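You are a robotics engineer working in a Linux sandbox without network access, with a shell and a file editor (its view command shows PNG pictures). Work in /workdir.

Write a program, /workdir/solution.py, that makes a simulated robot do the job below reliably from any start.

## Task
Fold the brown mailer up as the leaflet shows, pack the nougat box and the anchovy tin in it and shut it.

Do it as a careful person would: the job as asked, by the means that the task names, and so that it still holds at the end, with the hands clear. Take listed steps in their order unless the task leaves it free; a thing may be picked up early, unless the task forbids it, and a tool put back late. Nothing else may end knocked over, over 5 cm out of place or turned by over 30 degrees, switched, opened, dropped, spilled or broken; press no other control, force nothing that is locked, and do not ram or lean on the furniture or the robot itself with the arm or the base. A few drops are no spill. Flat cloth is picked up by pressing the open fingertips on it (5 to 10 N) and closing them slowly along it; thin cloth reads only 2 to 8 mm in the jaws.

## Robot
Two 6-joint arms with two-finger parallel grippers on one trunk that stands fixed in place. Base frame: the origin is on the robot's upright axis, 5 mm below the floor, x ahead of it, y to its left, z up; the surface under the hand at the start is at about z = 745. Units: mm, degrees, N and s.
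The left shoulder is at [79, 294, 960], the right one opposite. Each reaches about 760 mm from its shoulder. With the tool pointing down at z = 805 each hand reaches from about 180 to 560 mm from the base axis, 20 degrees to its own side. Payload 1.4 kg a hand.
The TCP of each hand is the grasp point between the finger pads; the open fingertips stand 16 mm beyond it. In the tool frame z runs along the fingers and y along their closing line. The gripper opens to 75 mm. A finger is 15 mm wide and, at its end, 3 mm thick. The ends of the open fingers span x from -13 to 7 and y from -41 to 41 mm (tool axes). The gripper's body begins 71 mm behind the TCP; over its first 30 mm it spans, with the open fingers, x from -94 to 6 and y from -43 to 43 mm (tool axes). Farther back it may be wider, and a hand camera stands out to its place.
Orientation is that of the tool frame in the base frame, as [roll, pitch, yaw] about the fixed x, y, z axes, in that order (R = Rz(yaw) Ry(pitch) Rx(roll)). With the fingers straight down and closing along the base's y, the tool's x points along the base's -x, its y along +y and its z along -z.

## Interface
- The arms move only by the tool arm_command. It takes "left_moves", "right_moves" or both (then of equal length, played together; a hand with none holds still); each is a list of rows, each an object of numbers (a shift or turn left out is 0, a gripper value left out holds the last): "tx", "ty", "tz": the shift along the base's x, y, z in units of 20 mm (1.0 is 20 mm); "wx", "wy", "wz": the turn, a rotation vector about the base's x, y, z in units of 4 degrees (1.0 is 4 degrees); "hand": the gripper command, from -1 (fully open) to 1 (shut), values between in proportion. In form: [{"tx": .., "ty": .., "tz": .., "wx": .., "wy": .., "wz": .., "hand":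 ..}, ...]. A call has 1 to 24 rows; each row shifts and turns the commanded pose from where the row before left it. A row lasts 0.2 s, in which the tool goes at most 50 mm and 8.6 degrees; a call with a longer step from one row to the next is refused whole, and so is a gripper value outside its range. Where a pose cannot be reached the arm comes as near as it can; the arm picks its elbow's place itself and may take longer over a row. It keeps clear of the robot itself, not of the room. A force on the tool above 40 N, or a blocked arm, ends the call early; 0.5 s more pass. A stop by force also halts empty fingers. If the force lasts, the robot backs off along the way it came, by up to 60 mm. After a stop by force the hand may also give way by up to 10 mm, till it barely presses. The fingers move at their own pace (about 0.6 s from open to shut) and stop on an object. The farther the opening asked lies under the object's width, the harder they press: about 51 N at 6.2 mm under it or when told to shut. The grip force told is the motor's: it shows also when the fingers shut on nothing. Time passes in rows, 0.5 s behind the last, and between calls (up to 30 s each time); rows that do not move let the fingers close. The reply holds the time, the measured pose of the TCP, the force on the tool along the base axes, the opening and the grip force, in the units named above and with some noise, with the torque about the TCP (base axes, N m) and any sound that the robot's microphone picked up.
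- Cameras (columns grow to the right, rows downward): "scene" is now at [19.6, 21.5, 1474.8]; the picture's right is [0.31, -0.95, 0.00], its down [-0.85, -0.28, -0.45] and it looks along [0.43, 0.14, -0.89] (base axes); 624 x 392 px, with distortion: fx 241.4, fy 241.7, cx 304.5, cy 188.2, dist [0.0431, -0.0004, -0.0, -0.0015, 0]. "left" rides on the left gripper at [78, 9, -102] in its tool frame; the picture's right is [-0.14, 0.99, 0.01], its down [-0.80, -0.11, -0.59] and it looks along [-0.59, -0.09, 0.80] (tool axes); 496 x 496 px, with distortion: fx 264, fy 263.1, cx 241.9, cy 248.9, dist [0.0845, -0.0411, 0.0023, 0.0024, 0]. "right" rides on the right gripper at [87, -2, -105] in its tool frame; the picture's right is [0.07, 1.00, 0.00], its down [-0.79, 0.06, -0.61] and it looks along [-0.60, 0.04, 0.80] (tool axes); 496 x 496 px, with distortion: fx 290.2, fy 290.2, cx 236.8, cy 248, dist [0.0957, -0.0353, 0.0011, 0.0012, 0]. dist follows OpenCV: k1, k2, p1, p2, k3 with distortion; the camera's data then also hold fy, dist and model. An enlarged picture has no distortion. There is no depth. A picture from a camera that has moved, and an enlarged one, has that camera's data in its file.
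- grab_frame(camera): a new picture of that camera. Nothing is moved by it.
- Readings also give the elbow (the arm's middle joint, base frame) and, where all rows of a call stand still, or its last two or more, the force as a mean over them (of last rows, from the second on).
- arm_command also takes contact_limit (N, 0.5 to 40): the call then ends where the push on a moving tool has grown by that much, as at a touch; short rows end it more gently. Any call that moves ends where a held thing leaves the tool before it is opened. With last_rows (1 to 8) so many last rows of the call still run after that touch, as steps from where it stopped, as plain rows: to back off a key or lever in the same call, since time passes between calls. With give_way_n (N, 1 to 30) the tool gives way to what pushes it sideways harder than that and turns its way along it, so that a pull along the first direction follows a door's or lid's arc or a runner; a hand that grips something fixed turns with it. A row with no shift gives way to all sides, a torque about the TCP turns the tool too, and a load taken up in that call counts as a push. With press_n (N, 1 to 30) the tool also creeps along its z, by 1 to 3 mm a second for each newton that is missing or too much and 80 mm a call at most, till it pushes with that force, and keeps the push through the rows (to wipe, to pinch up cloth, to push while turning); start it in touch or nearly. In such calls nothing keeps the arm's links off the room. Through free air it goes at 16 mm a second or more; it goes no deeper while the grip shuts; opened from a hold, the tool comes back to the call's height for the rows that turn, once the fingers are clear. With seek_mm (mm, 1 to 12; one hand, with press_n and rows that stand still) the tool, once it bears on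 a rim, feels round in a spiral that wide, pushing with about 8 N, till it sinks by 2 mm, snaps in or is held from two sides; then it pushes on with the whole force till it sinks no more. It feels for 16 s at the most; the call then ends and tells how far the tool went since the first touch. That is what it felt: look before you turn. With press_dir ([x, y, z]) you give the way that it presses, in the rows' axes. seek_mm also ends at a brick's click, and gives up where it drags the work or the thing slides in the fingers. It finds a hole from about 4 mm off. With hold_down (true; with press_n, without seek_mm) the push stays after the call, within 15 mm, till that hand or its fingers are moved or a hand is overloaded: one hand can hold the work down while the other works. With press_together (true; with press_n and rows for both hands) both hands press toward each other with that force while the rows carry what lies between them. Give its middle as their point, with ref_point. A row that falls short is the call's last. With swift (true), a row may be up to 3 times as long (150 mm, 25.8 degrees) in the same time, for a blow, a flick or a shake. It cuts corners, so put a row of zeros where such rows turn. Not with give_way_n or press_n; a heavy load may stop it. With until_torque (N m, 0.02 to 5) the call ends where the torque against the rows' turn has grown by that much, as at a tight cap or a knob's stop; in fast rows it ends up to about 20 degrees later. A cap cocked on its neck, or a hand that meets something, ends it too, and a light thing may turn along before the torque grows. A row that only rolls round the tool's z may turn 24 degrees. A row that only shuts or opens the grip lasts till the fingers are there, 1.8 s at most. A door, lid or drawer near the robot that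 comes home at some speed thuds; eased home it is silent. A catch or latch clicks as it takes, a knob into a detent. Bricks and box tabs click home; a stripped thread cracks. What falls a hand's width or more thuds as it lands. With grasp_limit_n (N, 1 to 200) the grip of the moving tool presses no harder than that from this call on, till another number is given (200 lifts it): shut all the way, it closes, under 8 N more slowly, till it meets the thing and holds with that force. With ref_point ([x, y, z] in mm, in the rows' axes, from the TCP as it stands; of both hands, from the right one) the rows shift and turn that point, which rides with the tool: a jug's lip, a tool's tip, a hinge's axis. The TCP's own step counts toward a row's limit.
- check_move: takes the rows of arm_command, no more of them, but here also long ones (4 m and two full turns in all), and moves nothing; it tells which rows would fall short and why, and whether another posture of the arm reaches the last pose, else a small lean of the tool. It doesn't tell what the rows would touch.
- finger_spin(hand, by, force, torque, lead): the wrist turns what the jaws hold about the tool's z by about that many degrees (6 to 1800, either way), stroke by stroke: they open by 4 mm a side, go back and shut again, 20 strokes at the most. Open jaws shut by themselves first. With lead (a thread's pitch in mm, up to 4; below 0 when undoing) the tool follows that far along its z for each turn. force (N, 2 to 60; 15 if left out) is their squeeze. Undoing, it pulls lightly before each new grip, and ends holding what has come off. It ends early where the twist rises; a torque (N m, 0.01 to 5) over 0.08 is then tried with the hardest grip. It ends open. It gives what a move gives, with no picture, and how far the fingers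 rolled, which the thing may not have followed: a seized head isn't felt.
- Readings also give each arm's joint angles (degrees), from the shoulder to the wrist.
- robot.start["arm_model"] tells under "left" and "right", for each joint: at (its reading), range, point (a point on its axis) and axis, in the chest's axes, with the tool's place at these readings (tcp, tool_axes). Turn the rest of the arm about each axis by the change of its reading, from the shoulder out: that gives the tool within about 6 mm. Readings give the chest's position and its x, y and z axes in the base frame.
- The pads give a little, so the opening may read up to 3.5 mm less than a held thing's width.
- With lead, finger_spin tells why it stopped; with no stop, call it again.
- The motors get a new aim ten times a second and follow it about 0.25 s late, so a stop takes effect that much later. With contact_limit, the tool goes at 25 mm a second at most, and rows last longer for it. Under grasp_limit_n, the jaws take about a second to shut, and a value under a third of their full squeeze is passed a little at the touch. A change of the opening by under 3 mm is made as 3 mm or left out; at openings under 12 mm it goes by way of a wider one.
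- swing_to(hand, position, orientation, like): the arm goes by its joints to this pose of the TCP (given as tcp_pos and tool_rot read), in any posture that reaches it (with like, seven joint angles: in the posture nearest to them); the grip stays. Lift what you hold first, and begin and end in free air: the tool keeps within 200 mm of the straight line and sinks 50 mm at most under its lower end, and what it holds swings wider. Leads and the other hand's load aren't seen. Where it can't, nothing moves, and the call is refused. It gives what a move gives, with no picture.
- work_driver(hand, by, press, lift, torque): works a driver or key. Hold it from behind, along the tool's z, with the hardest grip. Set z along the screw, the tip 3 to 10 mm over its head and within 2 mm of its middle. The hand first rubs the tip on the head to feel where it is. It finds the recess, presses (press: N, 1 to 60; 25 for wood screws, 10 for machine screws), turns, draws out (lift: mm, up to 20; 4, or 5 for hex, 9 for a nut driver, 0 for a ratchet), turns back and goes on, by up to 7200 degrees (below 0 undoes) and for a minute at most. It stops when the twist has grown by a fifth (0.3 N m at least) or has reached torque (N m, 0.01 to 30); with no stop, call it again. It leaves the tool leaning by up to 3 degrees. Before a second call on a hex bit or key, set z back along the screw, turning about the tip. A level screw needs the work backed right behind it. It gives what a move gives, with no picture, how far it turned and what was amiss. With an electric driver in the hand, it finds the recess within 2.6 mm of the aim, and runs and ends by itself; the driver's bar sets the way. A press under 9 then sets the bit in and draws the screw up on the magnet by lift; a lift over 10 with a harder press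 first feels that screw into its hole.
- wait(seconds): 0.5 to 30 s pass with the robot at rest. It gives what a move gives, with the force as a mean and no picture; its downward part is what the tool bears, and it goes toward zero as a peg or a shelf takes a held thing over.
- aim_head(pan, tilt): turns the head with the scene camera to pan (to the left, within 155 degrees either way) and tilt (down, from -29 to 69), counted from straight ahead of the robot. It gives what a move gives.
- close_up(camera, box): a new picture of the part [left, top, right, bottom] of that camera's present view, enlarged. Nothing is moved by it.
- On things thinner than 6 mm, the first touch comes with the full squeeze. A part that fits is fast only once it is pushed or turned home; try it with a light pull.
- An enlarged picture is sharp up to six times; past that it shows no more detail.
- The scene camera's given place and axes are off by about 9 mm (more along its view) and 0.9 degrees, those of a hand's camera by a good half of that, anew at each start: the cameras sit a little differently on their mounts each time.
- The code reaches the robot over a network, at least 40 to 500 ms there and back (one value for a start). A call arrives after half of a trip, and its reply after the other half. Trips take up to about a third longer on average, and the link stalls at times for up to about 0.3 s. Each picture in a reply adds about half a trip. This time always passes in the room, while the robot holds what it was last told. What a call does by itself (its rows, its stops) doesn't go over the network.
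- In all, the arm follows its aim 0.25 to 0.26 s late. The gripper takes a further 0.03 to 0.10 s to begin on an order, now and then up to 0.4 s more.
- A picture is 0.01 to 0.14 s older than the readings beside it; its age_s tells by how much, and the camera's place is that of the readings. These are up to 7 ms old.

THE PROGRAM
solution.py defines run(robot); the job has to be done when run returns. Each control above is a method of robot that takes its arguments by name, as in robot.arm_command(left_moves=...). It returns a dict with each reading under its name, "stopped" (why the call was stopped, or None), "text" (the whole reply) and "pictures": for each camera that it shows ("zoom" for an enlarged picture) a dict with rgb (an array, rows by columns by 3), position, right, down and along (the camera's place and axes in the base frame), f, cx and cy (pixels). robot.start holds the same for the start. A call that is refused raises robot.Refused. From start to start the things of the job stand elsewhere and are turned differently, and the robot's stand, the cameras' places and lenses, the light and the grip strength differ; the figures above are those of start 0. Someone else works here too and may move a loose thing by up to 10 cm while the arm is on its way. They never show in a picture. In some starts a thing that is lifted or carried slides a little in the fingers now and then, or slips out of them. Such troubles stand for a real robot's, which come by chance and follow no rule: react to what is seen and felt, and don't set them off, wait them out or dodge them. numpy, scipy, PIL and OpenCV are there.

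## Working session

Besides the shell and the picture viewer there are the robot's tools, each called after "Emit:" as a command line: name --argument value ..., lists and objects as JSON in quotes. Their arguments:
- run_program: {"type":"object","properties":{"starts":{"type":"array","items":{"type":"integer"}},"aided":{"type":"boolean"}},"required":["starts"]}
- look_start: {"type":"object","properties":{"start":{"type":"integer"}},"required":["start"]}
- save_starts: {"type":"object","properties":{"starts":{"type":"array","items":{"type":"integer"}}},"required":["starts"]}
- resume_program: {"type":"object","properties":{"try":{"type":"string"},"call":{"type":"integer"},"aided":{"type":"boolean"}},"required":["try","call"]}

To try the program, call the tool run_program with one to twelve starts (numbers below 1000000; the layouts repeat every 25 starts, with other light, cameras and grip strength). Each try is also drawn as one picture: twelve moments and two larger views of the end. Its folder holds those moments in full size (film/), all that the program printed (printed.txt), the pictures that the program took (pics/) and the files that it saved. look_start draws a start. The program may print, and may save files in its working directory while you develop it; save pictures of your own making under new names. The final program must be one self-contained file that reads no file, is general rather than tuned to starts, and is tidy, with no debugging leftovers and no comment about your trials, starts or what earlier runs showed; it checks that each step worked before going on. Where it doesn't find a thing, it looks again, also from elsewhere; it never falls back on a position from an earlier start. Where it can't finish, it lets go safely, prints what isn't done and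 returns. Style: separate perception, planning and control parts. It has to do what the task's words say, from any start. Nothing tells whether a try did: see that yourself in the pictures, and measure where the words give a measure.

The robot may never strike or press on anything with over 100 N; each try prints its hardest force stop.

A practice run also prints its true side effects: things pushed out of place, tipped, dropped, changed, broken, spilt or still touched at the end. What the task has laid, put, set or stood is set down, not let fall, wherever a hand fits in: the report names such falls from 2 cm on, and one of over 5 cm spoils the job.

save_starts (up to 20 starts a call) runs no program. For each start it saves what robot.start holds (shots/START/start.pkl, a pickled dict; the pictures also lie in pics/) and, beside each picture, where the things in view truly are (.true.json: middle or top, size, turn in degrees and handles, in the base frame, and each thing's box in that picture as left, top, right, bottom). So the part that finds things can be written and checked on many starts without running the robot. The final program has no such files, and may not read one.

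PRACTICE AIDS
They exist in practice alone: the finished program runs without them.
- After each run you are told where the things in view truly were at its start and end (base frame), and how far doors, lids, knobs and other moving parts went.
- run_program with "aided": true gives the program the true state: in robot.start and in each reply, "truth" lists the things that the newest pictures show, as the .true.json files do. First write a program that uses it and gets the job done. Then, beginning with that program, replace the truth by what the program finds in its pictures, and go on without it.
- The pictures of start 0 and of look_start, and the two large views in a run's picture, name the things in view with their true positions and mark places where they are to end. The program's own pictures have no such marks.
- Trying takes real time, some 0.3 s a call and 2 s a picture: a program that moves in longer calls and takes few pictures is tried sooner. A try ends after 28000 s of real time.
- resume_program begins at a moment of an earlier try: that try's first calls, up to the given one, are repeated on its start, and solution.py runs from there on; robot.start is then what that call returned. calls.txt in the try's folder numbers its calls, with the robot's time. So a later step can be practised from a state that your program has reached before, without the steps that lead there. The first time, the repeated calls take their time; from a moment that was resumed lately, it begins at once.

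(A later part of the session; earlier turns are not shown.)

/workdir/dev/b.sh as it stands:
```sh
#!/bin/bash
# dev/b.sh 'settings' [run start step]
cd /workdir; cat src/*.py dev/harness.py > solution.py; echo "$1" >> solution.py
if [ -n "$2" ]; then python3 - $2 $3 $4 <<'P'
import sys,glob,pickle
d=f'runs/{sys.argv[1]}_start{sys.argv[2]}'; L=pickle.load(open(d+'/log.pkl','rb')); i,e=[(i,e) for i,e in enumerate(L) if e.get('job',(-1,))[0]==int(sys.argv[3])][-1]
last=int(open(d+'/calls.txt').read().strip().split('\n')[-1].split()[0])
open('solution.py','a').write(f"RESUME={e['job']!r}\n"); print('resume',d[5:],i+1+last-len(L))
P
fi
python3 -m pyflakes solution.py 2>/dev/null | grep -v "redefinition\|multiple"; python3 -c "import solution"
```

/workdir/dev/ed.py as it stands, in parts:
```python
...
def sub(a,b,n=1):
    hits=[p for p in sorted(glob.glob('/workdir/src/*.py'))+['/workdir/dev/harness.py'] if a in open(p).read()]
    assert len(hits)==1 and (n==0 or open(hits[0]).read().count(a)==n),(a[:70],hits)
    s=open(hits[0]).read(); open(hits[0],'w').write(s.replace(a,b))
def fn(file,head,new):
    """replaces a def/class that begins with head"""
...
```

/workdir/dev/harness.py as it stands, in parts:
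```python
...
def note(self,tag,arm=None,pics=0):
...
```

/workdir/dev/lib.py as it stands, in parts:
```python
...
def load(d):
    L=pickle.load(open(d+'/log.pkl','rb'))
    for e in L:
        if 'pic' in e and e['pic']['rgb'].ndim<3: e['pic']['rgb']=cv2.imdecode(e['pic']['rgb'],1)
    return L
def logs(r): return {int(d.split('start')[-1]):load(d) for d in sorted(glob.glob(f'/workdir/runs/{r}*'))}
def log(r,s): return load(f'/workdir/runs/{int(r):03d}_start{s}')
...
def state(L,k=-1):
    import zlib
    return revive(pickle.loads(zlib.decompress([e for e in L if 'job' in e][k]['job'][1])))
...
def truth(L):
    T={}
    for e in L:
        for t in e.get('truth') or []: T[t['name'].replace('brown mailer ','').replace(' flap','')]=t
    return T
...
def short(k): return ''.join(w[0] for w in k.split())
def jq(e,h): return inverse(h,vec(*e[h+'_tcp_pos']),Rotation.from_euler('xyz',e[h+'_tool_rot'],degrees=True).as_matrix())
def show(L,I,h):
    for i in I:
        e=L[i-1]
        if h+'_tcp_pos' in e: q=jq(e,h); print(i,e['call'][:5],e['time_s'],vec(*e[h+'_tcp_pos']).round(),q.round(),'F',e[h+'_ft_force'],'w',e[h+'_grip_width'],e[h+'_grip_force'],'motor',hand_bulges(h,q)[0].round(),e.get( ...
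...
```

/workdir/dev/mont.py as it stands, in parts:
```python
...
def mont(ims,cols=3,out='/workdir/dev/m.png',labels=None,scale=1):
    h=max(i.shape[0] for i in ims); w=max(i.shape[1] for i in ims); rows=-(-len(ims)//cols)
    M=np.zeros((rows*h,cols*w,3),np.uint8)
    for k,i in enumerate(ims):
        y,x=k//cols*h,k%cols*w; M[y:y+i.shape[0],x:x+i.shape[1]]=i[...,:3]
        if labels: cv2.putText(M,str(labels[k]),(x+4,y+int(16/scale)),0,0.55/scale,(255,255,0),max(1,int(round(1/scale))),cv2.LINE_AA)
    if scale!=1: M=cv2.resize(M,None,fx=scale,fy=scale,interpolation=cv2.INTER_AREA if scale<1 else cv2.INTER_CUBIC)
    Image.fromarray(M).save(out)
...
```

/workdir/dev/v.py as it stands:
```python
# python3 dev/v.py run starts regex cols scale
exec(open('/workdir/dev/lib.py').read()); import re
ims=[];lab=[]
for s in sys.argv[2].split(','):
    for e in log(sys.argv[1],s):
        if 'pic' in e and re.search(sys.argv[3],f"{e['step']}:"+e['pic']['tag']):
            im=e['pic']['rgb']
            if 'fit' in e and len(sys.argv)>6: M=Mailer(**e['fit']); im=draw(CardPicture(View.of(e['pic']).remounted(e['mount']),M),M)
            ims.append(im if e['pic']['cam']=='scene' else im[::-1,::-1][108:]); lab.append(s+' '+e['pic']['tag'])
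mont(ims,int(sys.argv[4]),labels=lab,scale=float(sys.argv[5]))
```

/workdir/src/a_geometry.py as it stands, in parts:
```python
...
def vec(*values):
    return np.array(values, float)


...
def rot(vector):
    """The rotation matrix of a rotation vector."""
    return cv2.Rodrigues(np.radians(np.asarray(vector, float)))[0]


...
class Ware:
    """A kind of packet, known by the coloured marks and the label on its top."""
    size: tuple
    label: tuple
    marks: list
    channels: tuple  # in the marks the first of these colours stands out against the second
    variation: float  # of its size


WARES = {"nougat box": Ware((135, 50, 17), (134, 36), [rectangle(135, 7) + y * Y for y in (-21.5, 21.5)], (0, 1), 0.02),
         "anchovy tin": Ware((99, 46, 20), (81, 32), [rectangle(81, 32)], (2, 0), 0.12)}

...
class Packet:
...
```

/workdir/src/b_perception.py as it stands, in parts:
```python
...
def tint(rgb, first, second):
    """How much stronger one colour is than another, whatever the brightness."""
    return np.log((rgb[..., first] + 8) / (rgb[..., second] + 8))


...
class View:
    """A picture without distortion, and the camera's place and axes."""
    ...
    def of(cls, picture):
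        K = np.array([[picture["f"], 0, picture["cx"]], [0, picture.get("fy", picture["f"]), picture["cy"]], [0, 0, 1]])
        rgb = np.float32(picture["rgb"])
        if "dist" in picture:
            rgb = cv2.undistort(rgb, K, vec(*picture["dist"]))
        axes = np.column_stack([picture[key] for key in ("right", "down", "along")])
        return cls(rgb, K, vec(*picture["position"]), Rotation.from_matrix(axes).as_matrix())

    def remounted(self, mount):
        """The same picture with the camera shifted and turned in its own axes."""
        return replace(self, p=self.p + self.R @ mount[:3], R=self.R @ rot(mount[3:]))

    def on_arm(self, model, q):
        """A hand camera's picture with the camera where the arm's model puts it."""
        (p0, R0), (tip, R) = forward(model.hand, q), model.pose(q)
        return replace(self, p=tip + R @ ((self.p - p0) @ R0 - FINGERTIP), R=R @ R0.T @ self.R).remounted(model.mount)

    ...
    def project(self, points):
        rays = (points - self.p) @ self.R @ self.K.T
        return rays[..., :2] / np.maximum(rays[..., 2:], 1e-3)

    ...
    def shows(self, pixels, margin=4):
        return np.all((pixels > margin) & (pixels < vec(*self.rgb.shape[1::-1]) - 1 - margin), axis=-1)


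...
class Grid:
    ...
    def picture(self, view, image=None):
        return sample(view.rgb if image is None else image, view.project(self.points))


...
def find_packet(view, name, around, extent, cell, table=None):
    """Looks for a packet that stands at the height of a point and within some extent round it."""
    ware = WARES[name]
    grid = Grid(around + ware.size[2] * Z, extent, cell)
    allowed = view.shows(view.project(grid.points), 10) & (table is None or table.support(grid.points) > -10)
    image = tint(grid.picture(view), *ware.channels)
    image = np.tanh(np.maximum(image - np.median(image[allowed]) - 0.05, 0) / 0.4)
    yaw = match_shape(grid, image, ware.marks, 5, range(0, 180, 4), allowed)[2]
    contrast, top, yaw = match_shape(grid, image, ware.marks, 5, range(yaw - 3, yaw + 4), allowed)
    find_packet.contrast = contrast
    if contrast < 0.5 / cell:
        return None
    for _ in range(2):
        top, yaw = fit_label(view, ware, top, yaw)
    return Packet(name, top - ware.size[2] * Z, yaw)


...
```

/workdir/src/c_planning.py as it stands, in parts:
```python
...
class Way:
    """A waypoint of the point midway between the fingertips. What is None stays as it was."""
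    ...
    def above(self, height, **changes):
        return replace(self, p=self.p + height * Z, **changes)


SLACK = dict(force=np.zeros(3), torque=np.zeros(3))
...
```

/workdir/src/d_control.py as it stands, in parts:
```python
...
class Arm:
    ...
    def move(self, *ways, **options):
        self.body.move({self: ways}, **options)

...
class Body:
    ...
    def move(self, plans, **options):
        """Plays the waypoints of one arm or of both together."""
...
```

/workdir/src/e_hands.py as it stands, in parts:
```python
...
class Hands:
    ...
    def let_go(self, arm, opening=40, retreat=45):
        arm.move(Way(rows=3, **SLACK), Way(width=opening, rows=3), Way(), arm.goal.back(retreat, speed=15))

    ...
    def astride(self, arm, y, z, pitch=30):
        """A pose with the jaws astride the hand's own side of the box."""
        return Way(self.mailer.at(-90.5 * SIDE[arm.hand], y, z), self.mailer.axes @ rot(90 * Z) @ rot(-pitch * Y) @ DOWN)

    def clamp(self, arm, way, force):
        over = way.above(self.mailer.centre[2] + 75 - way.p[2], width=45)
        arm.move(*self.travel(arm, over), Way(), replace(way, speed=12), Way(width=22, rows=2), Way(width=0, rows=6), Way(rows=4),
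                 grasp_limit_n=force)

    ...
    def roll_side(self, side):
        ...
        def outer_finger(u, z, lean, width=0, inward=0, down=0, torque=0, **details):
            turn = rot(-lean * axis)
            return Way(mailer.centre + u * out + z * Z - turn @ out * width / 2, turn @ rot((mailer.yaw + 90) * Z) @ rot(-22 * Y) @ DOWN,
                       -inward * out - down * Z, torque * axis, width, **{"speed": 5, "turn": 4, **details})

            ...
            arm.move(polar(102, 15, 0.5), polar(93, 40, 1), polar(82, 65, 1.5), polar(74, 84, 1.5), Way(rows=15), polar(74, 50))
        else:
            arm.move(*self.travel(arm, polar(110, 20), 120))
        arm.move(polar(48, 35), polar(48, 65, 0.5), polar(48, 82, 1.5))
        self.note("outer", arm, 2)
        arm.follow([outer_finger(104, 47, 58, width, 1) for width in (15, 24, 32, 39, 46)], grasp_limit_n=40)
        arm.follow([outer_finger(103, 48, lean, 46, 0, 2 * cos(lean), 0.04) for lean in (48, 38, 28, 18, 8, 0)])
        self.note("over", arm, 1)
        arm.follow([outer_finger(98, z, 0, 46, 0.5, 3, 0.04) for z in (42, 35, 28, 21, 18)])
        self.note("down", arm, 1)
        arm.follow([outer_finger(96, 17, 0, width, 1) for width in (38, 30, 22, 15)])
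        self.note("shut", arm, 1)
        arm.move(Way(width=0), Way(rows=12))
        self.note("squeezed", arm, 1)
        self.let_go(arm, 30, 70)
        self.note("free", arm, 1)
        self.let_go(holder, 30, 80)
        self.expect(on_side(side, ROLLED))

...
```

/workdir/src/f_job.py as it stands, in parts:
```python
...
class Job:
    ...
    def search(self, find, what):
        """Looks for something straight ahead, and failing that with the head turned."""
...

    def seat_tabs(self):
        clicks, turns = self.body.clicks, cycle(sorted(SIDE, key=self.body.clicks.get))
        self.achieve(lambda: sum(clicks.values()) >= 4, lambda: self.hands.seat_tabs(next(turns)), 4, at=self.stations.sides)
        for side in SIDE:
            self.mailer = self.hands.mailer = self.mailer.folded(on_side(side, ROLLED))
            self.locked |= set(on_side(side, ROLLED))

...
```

View /workdir/dev/m.png

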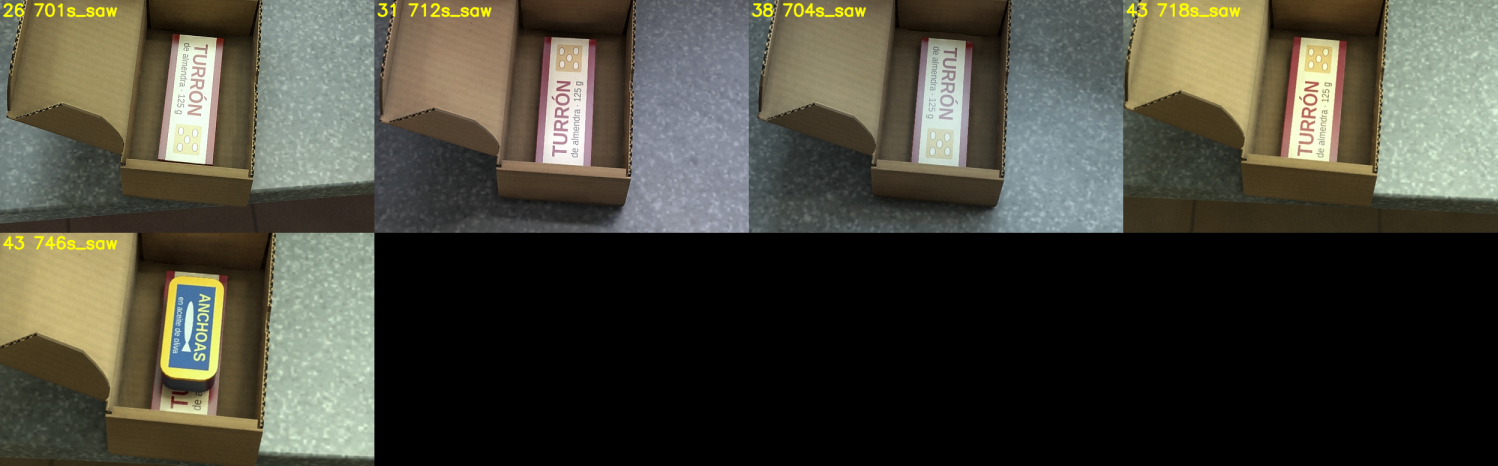

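```bash
cd /workdir && cat dev/ed.py; cat > dev/t6.py <<'E'
exec(open('/workdir/dev/lib.py').read())
C=[]
for r in sys.argv[1].split(','):
  for s,L in logs(r).items():
    S=state(L); 
    for i,e in enumerate(L):
        if 'pic' not in e or not('saw' in e['pic']['tag'] or 'fit' in e and e['step'] in(10,11,12)): continue
        T={t['name']:t for t in e['truth']}; F=[x for x in L[:i+1] if 'fit' in x]
        if not F: continue
        F=F[-1]; d=F['fit']['centre']-truth([F])['brown mailer']['centre']
        v=View.of(e['pic']); c=e['pic']['cam']; v=v.remounted(S['eyes']['mount']) if c=='scene' else v.on_arm(S[c]['model'],jq(e['state'],c))
        for n in WARES:
            if n in T:
                p=T[n]['centre']+d-WARES[n].size[2]/2*Z
                if v.shows(v.project(Packet(n,p,T[n]['yaw']).rim)).all(): C.append((f'{s}{c[0]}{n[0]}'+'B'*bool(np.linalg.norm((p-F['fit']['centre'])[:2])<45),v,n,p,True)); continue
            elif c=='scene': C.append((f'{s}{c[0]}{n[0]}',v,n,F['fit']['centre'],False))
pickle.dump([(k,vars(v),n,p,t) for k,v,n,p,t in C],open('/tmp/C.pkl','wb')); print(len(C))
E
python3 dev/t6.py 060,063,064,065,066
python3 - <<'E'
exec(open('/workdir/dev/ed.py').read())
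sub('''    channels: tuple  # in the marks the first of these colours stands out against the second''','''    hue: tuple  # weights of red, green and blue under which the marks stand out from table and card''')
sub('''(0, 1), 0.02)''','''(1, -1.6, 0.6), 0.02)''')
sub('''(2, 0), 0.12)''','''(-1, 0, 1), 0.12)''')
sub('''    image = tint(grid.picture(view), *ware.channels)
''','''    image = np.log(grid.picture(view) + 8) @ np.float32(ware.hue)
''')
E
cat > dev/t7.py <<'E'
exec(open('/workdir/dev/lib.py').read())
C=[(k,View(**v),n,p,t) for k,v,n,p,t in pickle.load(open('/tmp/C.pkl','rb'))]
for n0,hues in eval(sys.argv[1]).items():
  for h in hues:
    WARES[n0].hue=h; o=[];ab=[];tb=[]
    for k,v,n,p,t in C:
        if n!=n0: continue
        f=find_packet(v,n,p+(3,-2,0),(260,260),1.5); c=float(find_packet.contrast)
        if not t: ab.append(round(c,2))
        elif 'B' in k: o.append(k[:-2]+f':{c:.2f}'+('(%.0f,%.0f)'%tuple(((f.foot-p)@rot(f.yaw*Z))[:2]) if f else ''))
        else: tb.append(round(c,2))
    print(h,' '.join(o),'| table',sorted(tb)[:4],len(tb),'| absent',sorted(ab)[-4:],len(ab))
E
python3 dev/t7.py "{'nougat box':[(1,-1,0),(1,-1.6,.6),(1,-2,1),(1.5,-2.4,.9),(2,-3.2,1.2)],'anchovy tin':[(-1,0,1),(-1.5,0,1.5)]}"
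```

```text
import glob
def sub(a,b,n=1):
    hits=[p for p in sorted(glob.glob('/workdir/src/*.py'))+['/workdir/dev/harness.py'] if a in open(p).read()]
    assert len(hits)==1 and (n==0 or open(hits[0]).read().count(a)==n),(a[:70],hits)
    s=open(hits[0]).read(); open(hits[0],'w').write(s.replace(a,b))
def fn(file,head,new):
    """replaces a def/class that begins with head"""
    p=glob.glob(f'/workdir/src/{file}*')[0]; L=open(p).read().split('\n'); I=[i for i,l in enumerate(L) if l.lstrip().startswith(head)]; assert len(I)==1,(head,I)
    i=I[0]; ind=len(L[i])-len(L[i].lstrip()); j=i+1
    while j<len(L) and (not L[j].strip() or len(L[j])-len(L[j].lstrip())>ind): j+=1
    if new:
        while not L[j-1].strip(): j-=1
    open(p,'w').write('\n'.join(L[:i]+(new.strip('\n').split('\n') if new else [])+L[j:]))
69
(1, -1, 0) 29s:0.48(1,0) 29s:0.44(-0,0) 29s:0.50(-0,0) 29s:0.42(-2,0) 29s:0.50(1,0) 29s:0.14 29s:0.13 26s:0.13 26s:0.13 26s:0.13 26s:0.13 26s:0.13 31s:0.30 31s:0.27 31s:0.27 31s:0.27 38s:0.11 38s:0.10 38s:0.10 38s:0.10 38s:0.10 43s:0.54(-1,-1) 43s:0.49(-1,0) 43s:0.14 43s:0.11 | table [0.25, 0.51, 0.55, 0.58] 18 | absent [] 0
(1, -1.6, 0.6) 29s:0.65(1,0) 29s:0.58(-0,0) 29s:0.66(-0,0) 29s:0.57(-2,0) 29s:0.66(1,0) 29s:0.20 29s:0.18 26s:0.44(0,-1) 26s:0.43(1,-0) 26s:0.43(1,-0) 26s:0.43(1,-0) 26s:0.43(1,0) 31s:0.56(0,-1) 31s:0.52(1,0) 31s:0.52(1,0) 31s:0.52(1,0) 38s:0.34(0,-0) 38s:0.34(0,-0) 38s:0.34(0,-0) 38s:0.34(0,-0) 38s:0.34(0,-0) 43s:0.70(-1,-1) 43s:0.63(-1,0) 43s:0.25 43s:0.20 | table [0.28, 0.55, 0.6, 0.61] 18 | absent [] 0
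(1, -2, 1) 29s:0.68(1,0) 29s:0.61(-0,0) 29s:0.70(-0,0) 29s:0.61(-2,0) 29s:0.69(1,0) 29s:0.22 29s:0.20 26s:0.50(0,-1) 26s:0.48(1,-0) 26s:0.48(1,-0) 26s:0.49(1,-0) 26s:0.48(1,0) 31s:0.66(0,-1) 31s:0.61(1,0) 31s:0.61(1,0) 31s:0.61(1,0) 38s:0.45(0,-0) 38s:0.44(0,-0) 38s:0.44(0,-0) 38s:0.44(0,-0) 38s:0.45(0,-0) 43s:0.74(-1,-1) 43s:0.68(-1,0) 43s:0.26 43s:0.21 | table [0.29, 0.56, 0.6, 0.61] 18 | absent [] 0
(1.5, -2.4, 0.9) 29s:0.76(1,0) 29s:0.68(-0,1) 29s:0.76(-0,0) 29s:0.67(-2,0) 29s:0.76(1,0) 29s:0.25 29s:0.23 26s:0.60(0,-1) 26s:0.59(1,-0) 26s:0.58(1,-0) 26s:0.59(1,-0) 26s:0.59(1,0) 31s:0.70(0,-1) 31s:0.66(1,0) 31s:0.66(1,0) 31s:0.66(1,0) 38s:0.49(0,-0) 38s:0.49(0,-0) 38s:0.49(0,-0) 38s:0.49(0,-0) 38s:0.49(0,-0) 43s:0.78(-1,-1) 43s:0.71(-1,0) 43s:0.30 43s:0.25 | table [0.36, 0.6, 0.61, 0.66] 18 | absent [] 0
(2, -3.2, 1.2) 29s:0.80(1,0) 29s:0.71(-0,1) 29s:0.80(-0,0) 29s:0.70(-2,0) 29s:0.80(1,0) 29s:0.27 29s:0.26 26s:0.69(0,-1) 26s:0.68(1,-0) 26s:0.68(1,-0) 26s:0.69(1,-0) 26s:0.68(1,0) 31s:0.77(0,-1) 31s:0.74(1,0) 31s:0.73(1,0) 31s:0.74(1,0) 38s:0.58(0,-0) 38s:0.59(0,-0) 38s:0.59(0,-0) 38s:0.59(0,-0) 38s:0.59(0,-0) 43s:0.80(-1,-1) 43s:0.73(-1,0) 43s:0.31 43s:0.28 | table [0.4, 0.62, 0.63, 0.67] 18 | absent [] 0
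(-1, 0, 1) 29s:0.81(-0,0) 29s:0.79(1,0) 43s:0.74(1,0) 43s:0.74(-2,1) | table [0.44, 0.45, 0.47, 0.47] 22 | absent [] 0
(-1.5, 0, 1.5) 29s:0.85(-0,0) 29s:0.85(1,0) 43s:0.78(1,0) 43s:0.80(-2,1) | table [0.53, 0.54, 0.55, 0.55] 22 | absent [] 0
```

```bash
cd /workdir && ls dev shots | tr '\n' ' '; cat > dev/t8.py <<'E'
exec(open('/workdir/dev/lib.py').read()); import json
for n,hues in eval(sys.argv[1]).items():
 for h in hues:
  WARES[n].hue=h; o=[]; ab=[]
  for d in sorted(glob.glob('/workdir/shots/*'),key=lambda d:int(d.split('/')[-1])):
    S=pickle.load(open(d+'/start.pkl','rb')); v=View.of(S['pictures']['scene']); T=json.load(open(glob.glob(d+'/pics/*scene.true.json')[0])); T=T['things'] if isinstance(T,dict) else T; T={t['name']:t for t in T}
    if n not in T: continue
    p=vec(*T[n]['centre'])
    f=find_packet(v,n,vec(470,0,742),(700,1400),2.5); c=find_packet.contrast
    o.append(f"{d.split('/')[-1]}:{c:.2f}"+('' if f and np.linalg.norm((f.foot-p)[:2])<30 else '!'))
    class TT: support=staticmethod(lambda P:np.linalg.norm((P-p)[...,:2],axis=-1)-150)
    find_packet(v,n,vec(470,0,742),(700,1400),2.5,TT); ab.append(round(float(find_packet.contrast),2))
  print(h,' '.join(o),'| absent',sorted(ab)[-5:])
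E
python3 dev/t8.py "{'nougat box':[(1,-1,0),(1,-2,1),(1.5,-3,1.5),(2,-3.2,1.2)],'anchovy tin':[(-1,0,1),(-1.3,0,1.3)]}"; python3 dev/t7.py "{'nougat box':[(1.5,-3,1.5)]}"
```

```text
dev: all0.png all1.png an1.py an2.py an3.py an4.py an5.py an6.py an7.py an8.py b.sh base0.py blank.png cal.pkl calls.py ctl0.py dry.py dry2.py ed.py exp feas.py flat0.py geo.py harness.py harness_old.py kin0.py leaf.png leafc.py lib.py m.png mont.py o.sh rect.py s.sh summ.py t1.py t2.py t3.py t4.py t5.py t6.py t7.py top.py top2.py v.py  shots: 0 1 10 11 12 13 14 15 16 17 18 19 2 20 21 22 23 24 3 4 5 6 7 8 9 (1, -1, 0) 0:0.36 1:0.43! 2:0.42 3:0.38 4:0.36! 5:0.35 6:0.11! 7:0.16! 8:0.19! 9:0.22 10:0.44 11:0.56 12:0.30 13:0.25 14:0.14! 15:0.30 16:0.55 17:0.49 18:0.42 19:0.31 20:0.44 21:0.30 22:0.26 23:0.12! 24:0.39 | absent [0.12, 0.13, 0.14, 0.14, 0.14]
(1, -2, 1) 0:0.28 1:0.40! 2:0.39 3:0.39 4:0.37! 5:0.32 6:0.11! 7:0.14! 8:0.19! 9:0.23 10:0.43 11:0.54 12:0.27 13:0.33 14:0.12! 15:0.28 16:0.56 17:0.45 18:0.37 19:0.28 20:0.43 21:0.30 22:0.28 23:0.12! 24:0.36 | absent [0.08, 0.08, 0.09, 0.11, 0.14]
(1.5, -3, 1.5) 0:0.39 1:0.46! 2:0.40 3:0.45 4:0.45! 5:0.38 6:0.15! 7:0.16! 8:0.25 9:0.32 10:0.46 11:0.62 12:0.34 13:0.45 14:0.18! 15:0.37 16:0.63 17:0.55 18:0.43 19:0.33 20:0.48 21:0.39 22:0.34 23:0.18! 24:0.45 | absent [0.1, 0.12, 0.13, 0.14, 0.15]
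(2, -3.2, 1.2) 0:0.48 1:0.48! 2:0.39 3:0.46 4:0.46! 5:0.42 6:0.16! 7:0.19! 8:0.29 9:0.39 10:0.45 11:0.66 12:0.39 13:0.53 14:0.21! 15:0.42 16:0.65 17:0.61 18:0.47 19:0.38 20:0.48 21:0.46 22:0.37 23:0.20! 24:0.44 | absent [0.13, 0.15, 0.16, 0.16, 0.17]
(-1, 0, 1) 0:0.28 1:0.50! 2:0.07! 3:0.35 4:0.36 5:0.45 6:0.44 7:0.31! 8:0.38 9:0.40 10:0.54 11:0.46 12:0.54 13:0.56 14:0.47 15:0.40! 16:0.57 17:0.49 18:0.47 19:0.45 20:0.43 21:0.11! 22:0.51 23:0.42 24:0.25 | absent [0.16, 0.17, 0.2, 0.31, 0.41]
(-1.3, 0, 1.3) 0:0.35 1:0.60! 2:0.11! 3:0.42 4:0.43 5:0.53 6:0.51 7:0.31 8:0.46 9:0.48 10:0.63 11:0.54 12:0.62 13:0.64 14:0.55 15:0.49! 16:0.64 17:0.57 18:0.55 19:0.52 20:0.50 21:0.14! 22:0.60 23:0.51 24:0.31 | absent [0.23, 0.23, 0.27, 0.31, 0.4]
(1.5, -3, 1.5) 29s:0.78(1,0) 29s:0.69(-0,0) 29s:0.79(-0,0) 29s:0.69(-2,0) 29s:0.78(1,0) 29s:0.28 29s:0.25 26s:0.64(0,-1) 26s:0.63(1,-0) 26s:0.62(1,-0) 26s:0.63(1,-0) 26s:0.63(1,0) 31s:0.79(0,-1) 31s:0.73(1,0) 31s:0.73(1,0) 31s:0.74(1,0) 38s:0.61(0,-0) 38s:0.62(0,-0) 38s:0.62(0,-0) 38s:0.61(0,-0) 38s:0.62(0,-0) 43s:0.81(-1,-1) 43s:0.74(-1,0) 43s:0.30 43s:0.26 | table [0.37, 0.6, 0.61, 0.66] 18 | absent [] 0
```

```bash
cd /workdir && python3 - <<'E'
exec(open('/workdir/dev/ed.py').read())
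sub("(1, -1.6, 0.6)","(1.5, -3, 1.5)")
sub("(-1, 0, 1), 0.12","(-1.3, 0, 1.3), 0.12")
E
cat dev/s.sh dev/o.sh; for s in 35 43 26; do echo "--- $s"; dev/s.sh 066 $s 6 7 'outer|over|down|shut|squeezed|free' | head -18; done
```

```text
#!/bin/bash
# dev/s.sh run start firststep laststep [regex]
sed -n "/^== $3 /,/^== $(($4+1)) /p" /workdir/runs/$1_start$2/out.txt | grep -E "${5:-.}" | cut -c1-${W:-170} | head -${N:-60}
#!/bin/bash
# dev/o.sh run : short digest
for d in /workdir/runs/$1_*; do echo "## ${d##*start} $(grep -c LOOK $d/out.txt) looks; $(grep '^==' $d/out.txt | awk '{printf "%s:%s ", $2, $(NF-1)}')"; grep -E '^(EXC|DONE|TROUBLE|NOTE)' $d/out.txt | cut -c1-170 | head -${2:-8}; done
--- 35
. outer #484 t943 r e[3 1 9] F[0 1 0] w0.0 | 415 44 -87 bw=91 lbe=92 lfe=92 rfe=89 row=87
. over #497 t960 r e[0 4 3] F[-1 0 -3] w45.9 | 414 44 -87 riw=48 row=90 rwt=71
. down #503 t966 r e[-3 0 -2] F[0 0 -3] w45.9 | 414 44 -87 riw=78
. shut #508 t972 r e[3 4 0] F[0 0 0] w14.2 | 414 44 -87 riw=103
. squeezed #510 t976 r e[2 2 0] F[0 0 0] w8.6 | 414 44 -88 riw=111 rwt=69
. free #512 t980 r e[5 2 2] F[0 0 0] w30.0 | 414 43 -88 rfe=86 riw=65 row=52 rwt=42
. outer #522 t1011 r e[-2 -2 -3] F[0 1 0] w0.0 | 413 42 -88 rfe=90 row=90
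. over #535 t1028 r e[0 1 4] F[0 1 -1] w45.9 | 413 46 -89 lbe=93 lfe=93 riw=82 row=82 rwt=39
. down #541 t1035 r e[-1 2 -4] F[0 1 -5] w46.2 | 413 46 -89 riw=110 row=86 rwt=29
. shut #547 t1043 r e[2 2 -1] F[-1 1 1] w14.9 | 413 46 -88 riw=122 row=90 rwt=51
. squeezed #549 t1047 r e[2 0 -1] F[-1 1 1] w8.2 | 413 46 -88 rwt=58
. free #551 t1051 r e[4 2 2] F[0 0 0] w30.0 | 413 46 -88 rfe=87 riw=69 row=52 rwt=40
. outer #563 t1084 r e[-1 -1 1] F[0 1 0] w0.0 | 418 47 -85 rfe=90 row=90
. over #576 t1100 r e[1 2 1] F[1 0 -1] w46.5 | 413 50 -89 lbe=92 lfe=92 riw=82 row=82 rwt=43
. down #583 t1109 r e[-5 3 -6] F[0 0 -4] w46.2 | 413 50 -89 riw=107 row=86 rwt=31
. shut #589 t1118 r e[3 2 0] F[0 1 1] w14.9 | 414 50 -88 riw=122 row=90 rwt=50
. squeezed #591 t1122 r e[3 0 0] F[0 1 1] w8.2 | 415 50 -88 rwt=58
. free #593 t1126 r e[3 1 3] F[0 0 0] w30.4 | 414 50 -88 rfe=87 riw=71 row=52 rwt=39
--- 43
. outer #546 t1059 r e[0 4 3] F[0 1 0] w0.0 | 460 41 -89 lbe=91 lfe=91 rfe=89 row=82
. over #559 t1076 r e[0 5 3] F[-1 -1 -3] w46.2 | 458 42 -91 lfe=93 riw=14 row=90 rwt=99
. down #565 t1083 r e[-3 0 -3] F[1 -1 -3] w46.2 | 458 42 -91 lbe=92 riw=52
. shut #571 t1092 r e[3 5 1] F[0 -2 0] w13.7 | 459 42 -90 riw=103 rwt=71
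. squeezed #573 t1096 r e[3 3 1] F[0 -2 0] w8.7 | 459 42 -91 riw=110
. free #575 t1100 r e[5 1 1] F[0 0 0] w30.0 | 459 42 -91 rwt=70
. outer #592 t1148 l e[-4 0 -1] F[0 -1 0] w0.0 | 457 39 -91 lbe=89 low=80
. over #605 t1164 l e[-7 -24 6] F[-4 -6 -3] w46.5 | 462 28 -92 lbe=92 lfe=92 liw=10 low=90 lwt=99 rbe=90 riw=102 rwt=78
. down #611 t1171 l e[6 2 2] F[2 2 -3] w46.5 | 462 28 -92 lbe=90 lfe=90 liw=57
. shut #618 t1181 l e[-2 -8 0] F[-1 2 0] w15.1 | 462 32 -92 liw=101 lwt=72
. squeezed #620 t1185 l e[-2 -4 0] F[-1 2 0] w8.7 | 462 34 -92 liw=104 lwt=76
. free #622 t1189 l e[4 0 1] F[0 0 0] w29.7 | 462 34 -92 liw=100 lwt=79
--- 26
. outer #537 t872 r e[0 2 1] F[0 1 0] w0.0 | 428 45 -87 lbe=89 lfe=88 rbe=88 row=81
. over #550 t885 r e[2 5 3] F[0 0 -3] w45.6 | 426 46 -89 lbe=91 lfe=90 rbe=90 rfe=90 riw=14 row=90 rwt=99
. down #556 t890 r e[-3 -1 -4] F[0 -1 -3] w45.6 | 426 46 -89 riw=53
. shut #562 t896 r e[3 7 0] F[0 -1 1] w15.7 | 426 46 -89 riw=98 rwt=74
. squeezed #564 t899 r e[2 3 1] F[0 -1 1] w8.7 | 425 46 -89 riw=109 rwt=71
. free #566 t903 r e[3 2 0] F[0 0 0] w30.0 | 425 46 -89 riw=101 rwt=78
. outer #583 t944 l e[-3 0 1] F[0 -1 0] w0.0 | 426 39 -89 lbe=89 lfe=88 low=81 rwt=80
. over #596 t957 l e[-13 -28 0] F[-4 -6 -3] w46.5 | 432 25 -90 lfe=90 liw=12 low=90 lwt=99 riw=99
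. down #602 t962 l e[4 1 1] F[1 3 -3] w46.8 | 432 25 -90 liw=60
. shut #607 t966 l e[2 -11 2] F[-1 3 0] w15.4 | 432 30 -90 liw=98 lwt=74
. squeezed #609 t970 l e[1 -6 2] F[-1 3 0] w8.7 | 431 32 -90 liw=104 lwt=76
. free #611 t973 l e[4 -1 2] F[0 0 0] w29.7 | 431 32 -90 liw=100 lwt=80
```

```bash
cd /workdir && python3 - <<'E'
exec(open('/workdir/dev/lib.py').read())
ims=[];lab=[]
for s in (35,43):
    n=0
    for e in log(66,s):
        if 'pic' in e and e['step']==6 and re.search(r'r_(outer|over|down|shut|squeezed)|l_outer',e['pic']['tag']) and n<6:
            ims.append(e['pic']['rgb'][::-1,::-1][108:]); lab.append(f"{s} {e['pic']['tag']}"); n+=1
mont(ims,6,labels=lab,scale=.62)
E
```

```text
(no output)
```

View /workdir/dev/m.png

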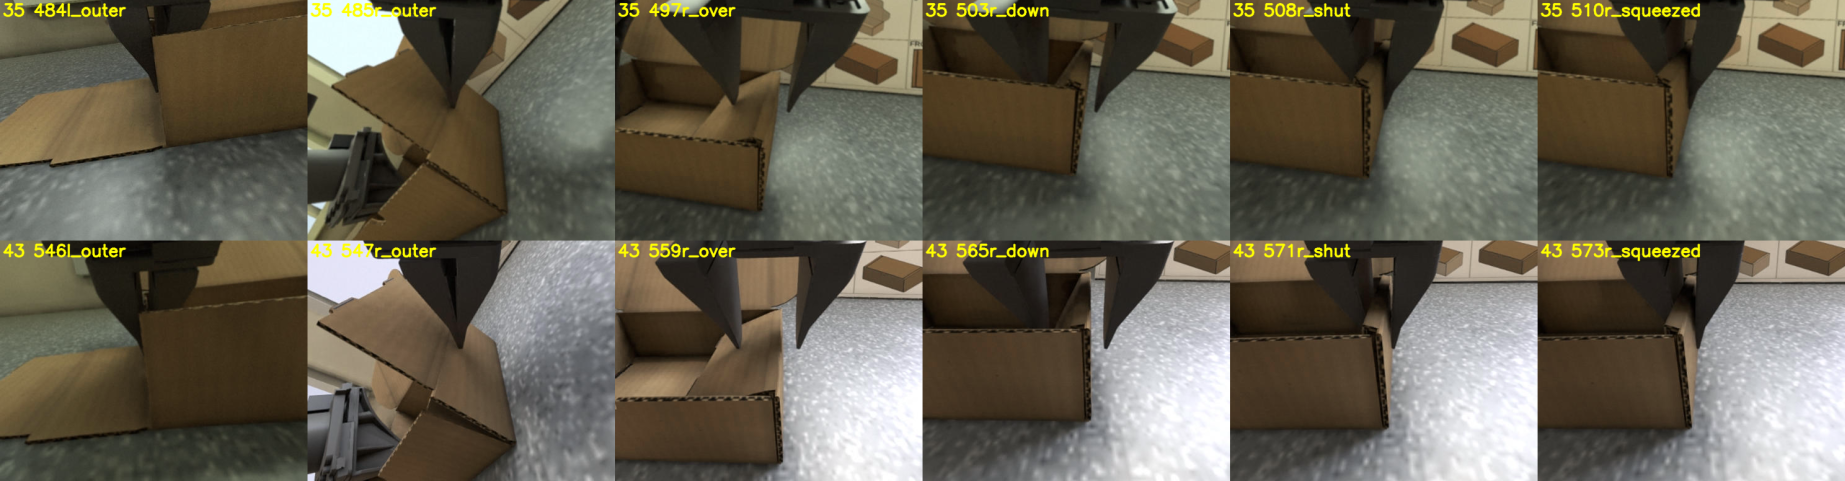

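```bash
cd /workdir && for s in 26 31 38 43; do echo "--- $s"; dev/s.sh 066 $s 8 8 ; done; python3 - <<'E'
exec(open('/workdir/dev/lib.py').read())
for s,L in logs('066').items(): print(s,[(i+1,e['step'],str(e['heard'])[:40]) for i,e in enumerate(L) if e.get('heard')])
E
```

```text
--- 26
== 8 seat the tabs #615 t982 cpu29
NOTE 619 ['heard: click, click'] ['shift', 'let_go']
LOOK #621 t1001 q0.97 423 34 -91 (+5 -3 -2 -1) fw=87
LOOK #627 t1018 q0.98 422 36 -91 (+5 -4 -2 -1)
== 9 fold the lid's wings #628 t1020 cpu30
--- 31
== 8 seat the tabs #604 t1026 cpu29
. seat #608 t1037 l e[-2 0 3] F[0 0 -6] w8.9 | 400 34 -89 riw=98
NOTE 609 ['heard: click, click'] ['achieve', 'seat_tabs']
. seat #610 t1039 l e[-3 0 7] F[0 0 -12] w9.1 | 401 34 -89 liw=100 lwt=80
LOOK #614 t1048 q0.98 399 37 -89 (-2 +3 +1 +0) rwt=85(82)
== 9 fold the lid's wings #615 t1050 cpu29
--- 38
== 8 seat the tabs #624 t1201 cpu29
NOTE 626 ['heard: click, click'] ['seat_tabs', 'clamp']
LOOK #630 t1220 q0.98 408 53 -88 (-7 +4 -0 +1) fw=88 rwt=91(80)
== 9 fold the lid's wings #631 t1222 cpu29
--- 43
== 8 seat the tabs #628 t1203 cpu28
NOTE 630 ['heard: click, click'] ['seat_tabs', 'clamp']
LOOK #634 t1221 q0.94 463 34 -92 (+1 -1 -0 +0) rwt=91(78)
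. seat #638 t1235 r e[-4 0 3] F[0 0 -6] w9.0 | 461 36 -92 lwt=81
NOTE 639 ['heard: click, click'] ['achieve', 'seat_tabs']
. seat #640 t1237 r e[-4 1 7] F[0 0 -12] w9.0 | 461 36 -92 riw=100 rwt=81
LOOK #644 t1246 q0.93 463 35 -91 (+2 -1 -0 +1) rwt=92(81)
== 9 fold the lid's wings #645 t1249 cpu31
26 [(579, 7, 'click, click'), (619, 8, 'click, click')]
31 [(560, 7, 'click, click'), (609, 8, 'click, click')]
35 []
38 [(588, 7, 'click, click'), (626, 8, 'click, click')]
43 [(630, 8, 'click, click'), (639, 8, 'click, click')]
```

```bash
cd /workdir && python3 - <<'E'
exec(open('/workdir/dev/ed.py').read())
sub('''for z in (42, 35, 28, 21, 18)])''','''for z in (42, 35, 28, 23, 21)])''')
sub('''outer_finger(96, 17, 0, width, 1)''','''outer_finger(96, 22, 0, width, 1)''')
sub('''        self.note("squeezed", arm, 1)
''','''        self.note("squeezed", arm, 1)
        self.wipe_down(arm)
''')
fn('e','def seat_tabs','''
    def wipe_down(self, arm):
        """Wipes a rolled side down between the pads till both its tabs have clicked."""
        way = arm.here
        for depth, force in ((4, 6), (9, 12), (14, 16), (16, 20)):
            if self.body.clicks[arm.hand] < 2:
                arm.move(way.above(-depth, force=-force * Z, speed=2), Way(rows=3), grasp_limit_n=9)
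                self.note("seat", arm, 1)
        arm.move(replace(arm.here, rows=3, **SLACK))

    def seat_tabs(self, side):
        arm = self.body.arms[side]
        self.clamp(arm, self.astride(arm, 8, 34), 9)
        self.wipe_down(arm)
        self.let_go(arm, 30, 70)
''')
E
dev/b.sh 'UPTO=9' 066 35 6
```

```text
resume 066_start35 465
```

Emit:
resume_program --try "066_start35" --call 465 --aided true

```text
start 35: the program ran to its end; ended at 1290 s after 203 calls; force stops 0; side effects: none; picture: runs/067_start35/film.png
truly, at the start (base frame, mm): brown mailer middle [509.0, 151.0, 741.0], turned 8.0 degrees; nougat box middle [399.0, 477.0, 748.0], turned -166.0 degrees; brown mailer inside top [509.0, 155.0, 743.0], turned 8.0 degrees; anchovy tin middle [463.0, -33.0, 749.0], turned -17.0 degrees; piston middle [105.0, 819.0, 762.0], turned -101.0 degrees; brown mailer left lid wing middle [382.0, 302.0, 741.0], turned to -0.0 degrees (shut 90.0, open 0.0); brown mailer tuck flap middle [474.0, 395.0, 741.0], turned to -0.0 degrees (shut 90.0, open 0.0); steel barrel middle [196.0, 904.0, 792.0], turned -114.0 degrees; mailer leaflet middle [670.0, -186.0, 872.0], turned -85.0 degrees; brown mailer lid middle [485.0, 317.0, 741.0], turned to 0.0 degrees (shut 90.0, open 0.0); brown mailer left back ear middle [385.0, 217.0, 741.0], turned to 0.0 degrees (shut 90.0, open 0.0)
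truly, at the end (base frame, mm): brown mailer middle [404.0, 47.0, 741.0], turned -87.0 degrees; nougat box middle [405.0, 580.0, 748.0], turned -179.0 degrees; brown mailer inside top [408.0, 47.0, 743.0], turned -87.0 degrees; anchovy tin middle [490.0, -379.0, 749.0], turned 1.0 degrees; brown mailer right wall top middle [409.0, -44.0, 803.0], turned to 83.9 degrees (shut 90.0, open 0.0); brown mailer right outer wall middle [409.0, -47.0, 772.0], turned to 89.6 degrees (shut 90.0, open 0.0); brown mailer right inner wall middle [409.0, -40.0, 773.0], turned to 95.4 degrees (shut 90.0, open 0.0); brown mailer right lid wing middle [497.0, -53.0, 843.0], turned to 1.2 degrees (shut 90.0, open 0.0); brown mailer left wall top middle [400.0, 137.0, 803.0], turned to 79.4 degrees (shut 90.0, open 0.0); brown mailer left front ear middle [369.0, 135.0, 771.0], turned to 89.5 degrees (shut 90.0, open 0.0); brown mailer left lid wing middle [487.0, 155.0, 843.0], turned to 0.2 degrees (shut 90.0, open 0.0); brown mailer left outer wall middle [400.0, 140.0, 772.0], turned to 89.6 degrees (shut 90.0, open 0.0); brown mailer left inner wall middle [400.0, 133.0, 774.0], turned to 99.9 degrees (shut 90.0, open 0.0); brown mailer front wall middle [350.0, 44.0, 772.0], turned to 88.8 degrees (shut 90.0, open 0.0); brown mailer lid middle [492.0, 51.0, 843.0], turned to -40.2 degrees (shut 90.0, open 0.0); brown mailer back wall middle [458.0, 49.0, 772.0], turned to 90.3 degrees (shut 90.0, open 0.0)
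truly, parts that move: brown mailer left lid wing turns from 90 (shut) to 0 (open) degrees: -0 at the start, -0.4 to 0.2 on the way, 0.2 at the end; brown mailer tuck flap turns from 90 (shut) to 0 (open) degrees: -0 at the start, -11.9 to 58.5 on the way, -1.7 at the end; brown mailer lid turns from 90 (shut) to 0 (open) degrees: 0 at the start, -75.1 to 7.1 on the way, -40.2 at the end; brown mailer left back ear turns from 90 (shut) to 0 (open) degrees: 0 at the start, -74.8 to 149.8 on the way, 89.5 at the end; brown mailer left inner wall turns from 90 (shut) to 0 (open) degrees: -0 at the start, -0 to 110.5 on the way, 99.9 at the end; brown mailer left wall top turns from 90 (shut) to 0 (open) degrees: -0 at the start, -0 to 99.5 on the way, 79.4 at the end; brown mailer left outer wall turns from 90 (shut) to 0 (open) degrees: 0 at the start, 0 to 90.4 on the way, 89.6 at the end; brown mailer back wall turns from 90 (shut) to 0 (open) degrees: 0 at the start, 0 to 160 on the way, 90.3 at the end
```

```bash
cd /workdir && dev/s.sh 067 35 6 8
```

```text
== 6 roll in the right side #0 t882 cpu1
. upright #5 t900 l e[-1 -2 -4] F[0 0 -10] w2.3 | 410 36 -88 bw=89 fw=88 lbe=91 lfe=86 l=-40 rbe=90 rfe=86 t=-2
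LOOK #8 t909 q0.96 414 31 -89 (+4 -5 -2 -1) bw=88
. clamped #11 t919 l e[-1 -2 -2] F[0 0 0] w2.3 | 411 37 -88 lfe=91
. lifted #13 t925 r e[-5 0 -4] F[0 0 0] w0.0 | 410 38 -87 tilt1
. outer #19 t943 r e[-3 -2 -3] F[0 1 0] w0.0 | 413 43 -88 bw=91 lbe=92 lfe=93 rfe=89 row=83
. over #32 t960 r e[-3 3 2] F[-1 0 -3] w46.2 | 413 43 -88 riw=15 row=90 rwt=100
. down #38 t967 r e[-1 1 -1] F[0 0 -3] w46.2 | 413 43 -88 riw=45
. shut #43 t972 r e[2 5 0] F[-1 -1 0] w18.5 | 413 43 -88 riw=83 rwt=84
. squeezed #45 t976 r e[2 5 0] F[-1 -1 0] w16.8 | 413 43 -88 riw=91 rwt=79
. seat #47 t979 r e[-1 0 0] F[0 0 -6] w16.5 | 413 43 -88 riw=92
. seat #49 t982 r e[-3 0 3] F[0 0 -12] w16.5 | 413 43 -88
. seat #51 t984 r e[-5 0 3] F[0 0 -16] w16.5 | 413 43 -88 rwt=77
. seat #53 t987 r e[-7 -1 -6] F[0 0 -20] w18.2 | 413 43 -88 riw=94
. free #56 t992 r e[5 2 1] F[0 0 0] w30.7 | 413 43 -88 riw=56
LOOK #59 t1000 q0.96 418 43 -90 (+4 -5 -2 -1) bw=90 row=52 rwt=49(59) riw=66(54)
. clamped #62 t1011 l e[-2 -2 -4] F[0 0 0] w2.3 | 414 47 -89 lbe=90 lfe=90 rfe=86
. outer #66 t1022 r e[1 -2 2] F[0 1 0] w0.0 | 414 48 -89 rfe=90 rwt=59
. over #79 t1039 r e[1 2 1] F[0 0 0] w46.2 | 412 51 -90 lbe=93 lfe=94 riw=60 row=82 rwt=64
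. down #85 t1046 r e[0 1 -1] F[0 1 -2] w46.2 | 412 51 -90 riw=72 row=87 rwt=72
NOTE 89 ['stopped in row 1 (right hand): the held thing left the tool'] ['operation', 'roll_side']
NOTE 90 ['heard: click, click'] ['operation', 'roll_side']
. shut #91 t1054 r e[0 2 -1] F[-1 1 0] w15.2 | 413 51 -90 riw=99 row=90 rwt=80
. squeezed #93 t1058 r e[0 0 -1] F[-1 1 0] w8.9 | 413 51 -90
. seat #95 t1061 r e[-1 -2 0] F[0 0 -6] w8.9 | 413 51 -90
. seat #97 t1063 r e[-2 -2 3] F[0 0 -12] w8.9 | 413 51 -90
. seat #99 t1066 r e[-5 -3 5] F[0 0 -16] w8.9 | 413 51 -90
. seat #101 t1068 r e[-7 -4 3] F[0 0 -20] w8.9 | 413 51 -90
. free #104 t1074 r e[4 3 3] F[0 0 0] w30.0 | 413 51 -90
LOOK #109 t1084 q0.96 418 46 -90 (+5 -5 -2 -0) bw=91 row=89 rwt=89(81) riw=97
== 7 roll in the left side #110 t1087 cpu5
LOOK #116 t1106 q0.97 409 37 -89 (+4 -5 -2 -0) rwt=91(81)
. clamped #119 t1116 r e[-2 1 0] F[0 0 0] w8.6 | 404 45 -88 lbe=87 lfe=86 rwt=82
. lifted #121 t1122 l e[-4 -1 -2] F[0 0 0] w0.0 | 401 43 -88 tilt1
. outer #127 t1140 l e[0 1 0] F[0 -1 0] w0.0 | 403 39 -89 lbe=89 lfe=89 low=80
. over #140 t1157 l e[0 -3 -1] F[-1 0 -4] w45.9 | 403 38 -89 liw=22 low=90 lwt=100
. down #146 t1164 l e[-1 0 -2] F[0 1 -3] w45.9 | 403 38 -89 liw=48
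NOTE 149 ['stopped in row 1 (left hand): the held thing left the tool'] ['operation', 'roll_side']
. shut #152 t1172 l e[1 -5 2] F[0 1 0] w16.2 | 404 38 -89 liw=92 lwt=77 riw=97
. squeezed #154 t1176 l e[1 -2 2] F[0 1 0] w8.6 | 404 38 -89 liw=110 lwt=70
. free #157 t1181 l e[3 0 2] F[0 0 0] w29.7 | 404 38 -89
LOOK #162 t1191 q0.96 408 32 -90 (+4 -6 -2 -1) low=89 lwt=83(70) liw=99(109) rwt=92(83)
== 8 seat the tabs #163 t1194 cpu7
. seat #167 t1206 r e[-2 1 2] F[0 0 -6] w8.9 | 403 41 -88 liw=109
. seat #169 t1208 r e[-4 2 4] F[0 0 -12] w8.9 | 403 41 -88
. seat #171 t1211 r e[-7 0 6] F[0 0 -16] w8.9 | 403 41 -88
. seat #173 t1213 r e[-10 -1 2] F[0 0 -20] w8.9 | 403 41 -88 rwt=84
LOOK #177 t1222 q0.96 408 36 -89 (+5 -5 -2 -1) lwt=81(70) liw=98(108) rwt=93(84)
LOOK #183 t1242 q0.96 409 38 -88 (+5 -5 -2 -1) rwt=93(84)
. seat #187 t1254 r e[-2 1 2] F[0 0 -6] w8.9 | 404 46 -87 liw=102 lwt=78
. seat #189 t1256 r e[-4 2 4] F[0 0 -12] w8.9 | 404 46 -87
. seat #191 t1259 r e[-7 0 6] F[0 0 -16] w8.9 | 404 46 -87
. seat #193 t1261 r e[-9 -2 2] F[0 0 -20] w8.9 | 404 46 -87
LOOK #197 t1270 q0.96 409 40 -88 (+5 -6 -2 -1) rwt=95(84)
LOOK #203 t1289 q0.96 409 41 -88 (+5 -6 -2 -1) rwt=95(84)
EXC Trouble('it did not take') ['seat_tabs:1907', 'achieve:1675']
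```

```bash
cd /workdir && python3 - <<'E'
exec(open('/workdir/dev/lib.py').read())
L=log(67,35)
show(L,range(37,55),'right')
for i in (38,43,45,53): T={t['name'].replace('brown mailer ',''):t for t in L[i-1]['truth']}; print(i,{short(k):v['now'] for k,v in T.items() if 'now' in v})
E
python3 dev/v.py 067 35 '6:(38|43|45|53|91|93)r' 6 0.62
```

```text
37 arm_c 966.6 [405. -19. 786.] [ 40.  37. 104.  16. -11. -38.] F [0.5, -0.5, 3.6] w 46.2 1.0 motor [427.   6. 984.] 
39 arm_c 968.2 [408. -18. 788.] [ 40.  36. 104.  16. -11. -38.] F [1.6, 1.8, -0.7] w 39.3 0.5 motor [428.   5. 987.] 
40 arm_c 969.4 [408. -22. 789.] [ 39.  36. 105.  15. -11. -37.] F [4.3, 3.6, -2.5] w 30.0 1.7 motor [428.   1. 988.] 
41 arm_c 970.9 [409. -26. 788.] [ 39.  35. 106.  14. -10. -37.] F [3.7, 4.0, 1.7] w 22.8 8.8 motor [429.  -5. 987.] 
42 arm_c 972.5 [409. -29. 789.] [ 38.  35. 106.  14. -10. -37.] F [2.6, 1.3, -0.3] w 18.5 28.8 motor [431. -10. 988.] 
44 arm_c 976.4 [408. -30. 789.] [ 38.  35. 106.  14.  -9. -37.] F [3.5, 2.5, 0.1] w 16.8 27.6 motor [431. -11. 988.] 
46 arm_c 979.2 [407. -30. 785.] [ 38.  35. 107.  13.  -9. -37.] F [0.1, 0.8, 10.4] w 16.5 11.3 motor [430. -11. 984.] 
48 arm_c 981.8 [406. -29. 783.] [ 38.  35. 107.  13.  -9. -37.] F [-0.3, 0.4, 18.9] w 16.5 11.2 motor [430. -11. 982.] 
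50 arm_c 984.3 [404. -30. 778.] [ 38.  36. 107.  12.  -9. -37.] F [-1.9, -1.5, 22.1] w 16.5 12.2 motor [429. -11. 976.] 
52 arm_c 986.7 [402. -30. 767.] [ 38.  38. 107.  11.  -9. -37.] F [1.3, 2.2, 20.3] w 18.2 11.3 motor [429. -11. 966.] 
54 arm_c 988.7 [408. -28. 773.] [ 38.  37. 107.  11.  -9. -37.] F [-1.6, -0.8, 9.1] w 17.8 11.2 motor [431. -11. 972.] 
38 {'riw': 45.0, 'row': 90.4, 'rwt': 99.4, 'lbe': 92.5, 'rfe': 90.0, 'lfe': 93.0, 'rbe': 90.0, 'low': 0.0, 'lwt': 0.0, 'fw': 89.6, 'bw': 91.3, 'liw': -0.0}
43 {'riw': 83.0, 'row': 89.0, 'rwt': 83.6, 'rfe': 89.4, 'lbe': 92.6, 'lfe': 93.1, 'rbe': 89.9, 'low': 0.0, 'lwt': 0.0, 'fw': 89.6, 'bw': 91.3, 'liw': -0.0}
45 {'riw': 90.6, 'row': 89.1, 'rwt': 78.7, 'rfe': 89.4, 'lbe': 92.6, 'lfe': 93.1, 'rbe': 89.5, 'low': 0.0, 'lwt': 0.0, 'fw': 89.6, 'bw': 91.3, 'liw': -0.0}
53 {'row': 89.2, 'riw': 94.0, 'rfe': 89.4, 'lbe': 92.6, 'lfe': 93.1, 'rbe': 89.5, 'rwt': 76.4, 'low': 0.0, 'lwt': 0.0, 'fw': 89.6, 'bw': 91.3, 'liw': -0.0}
```

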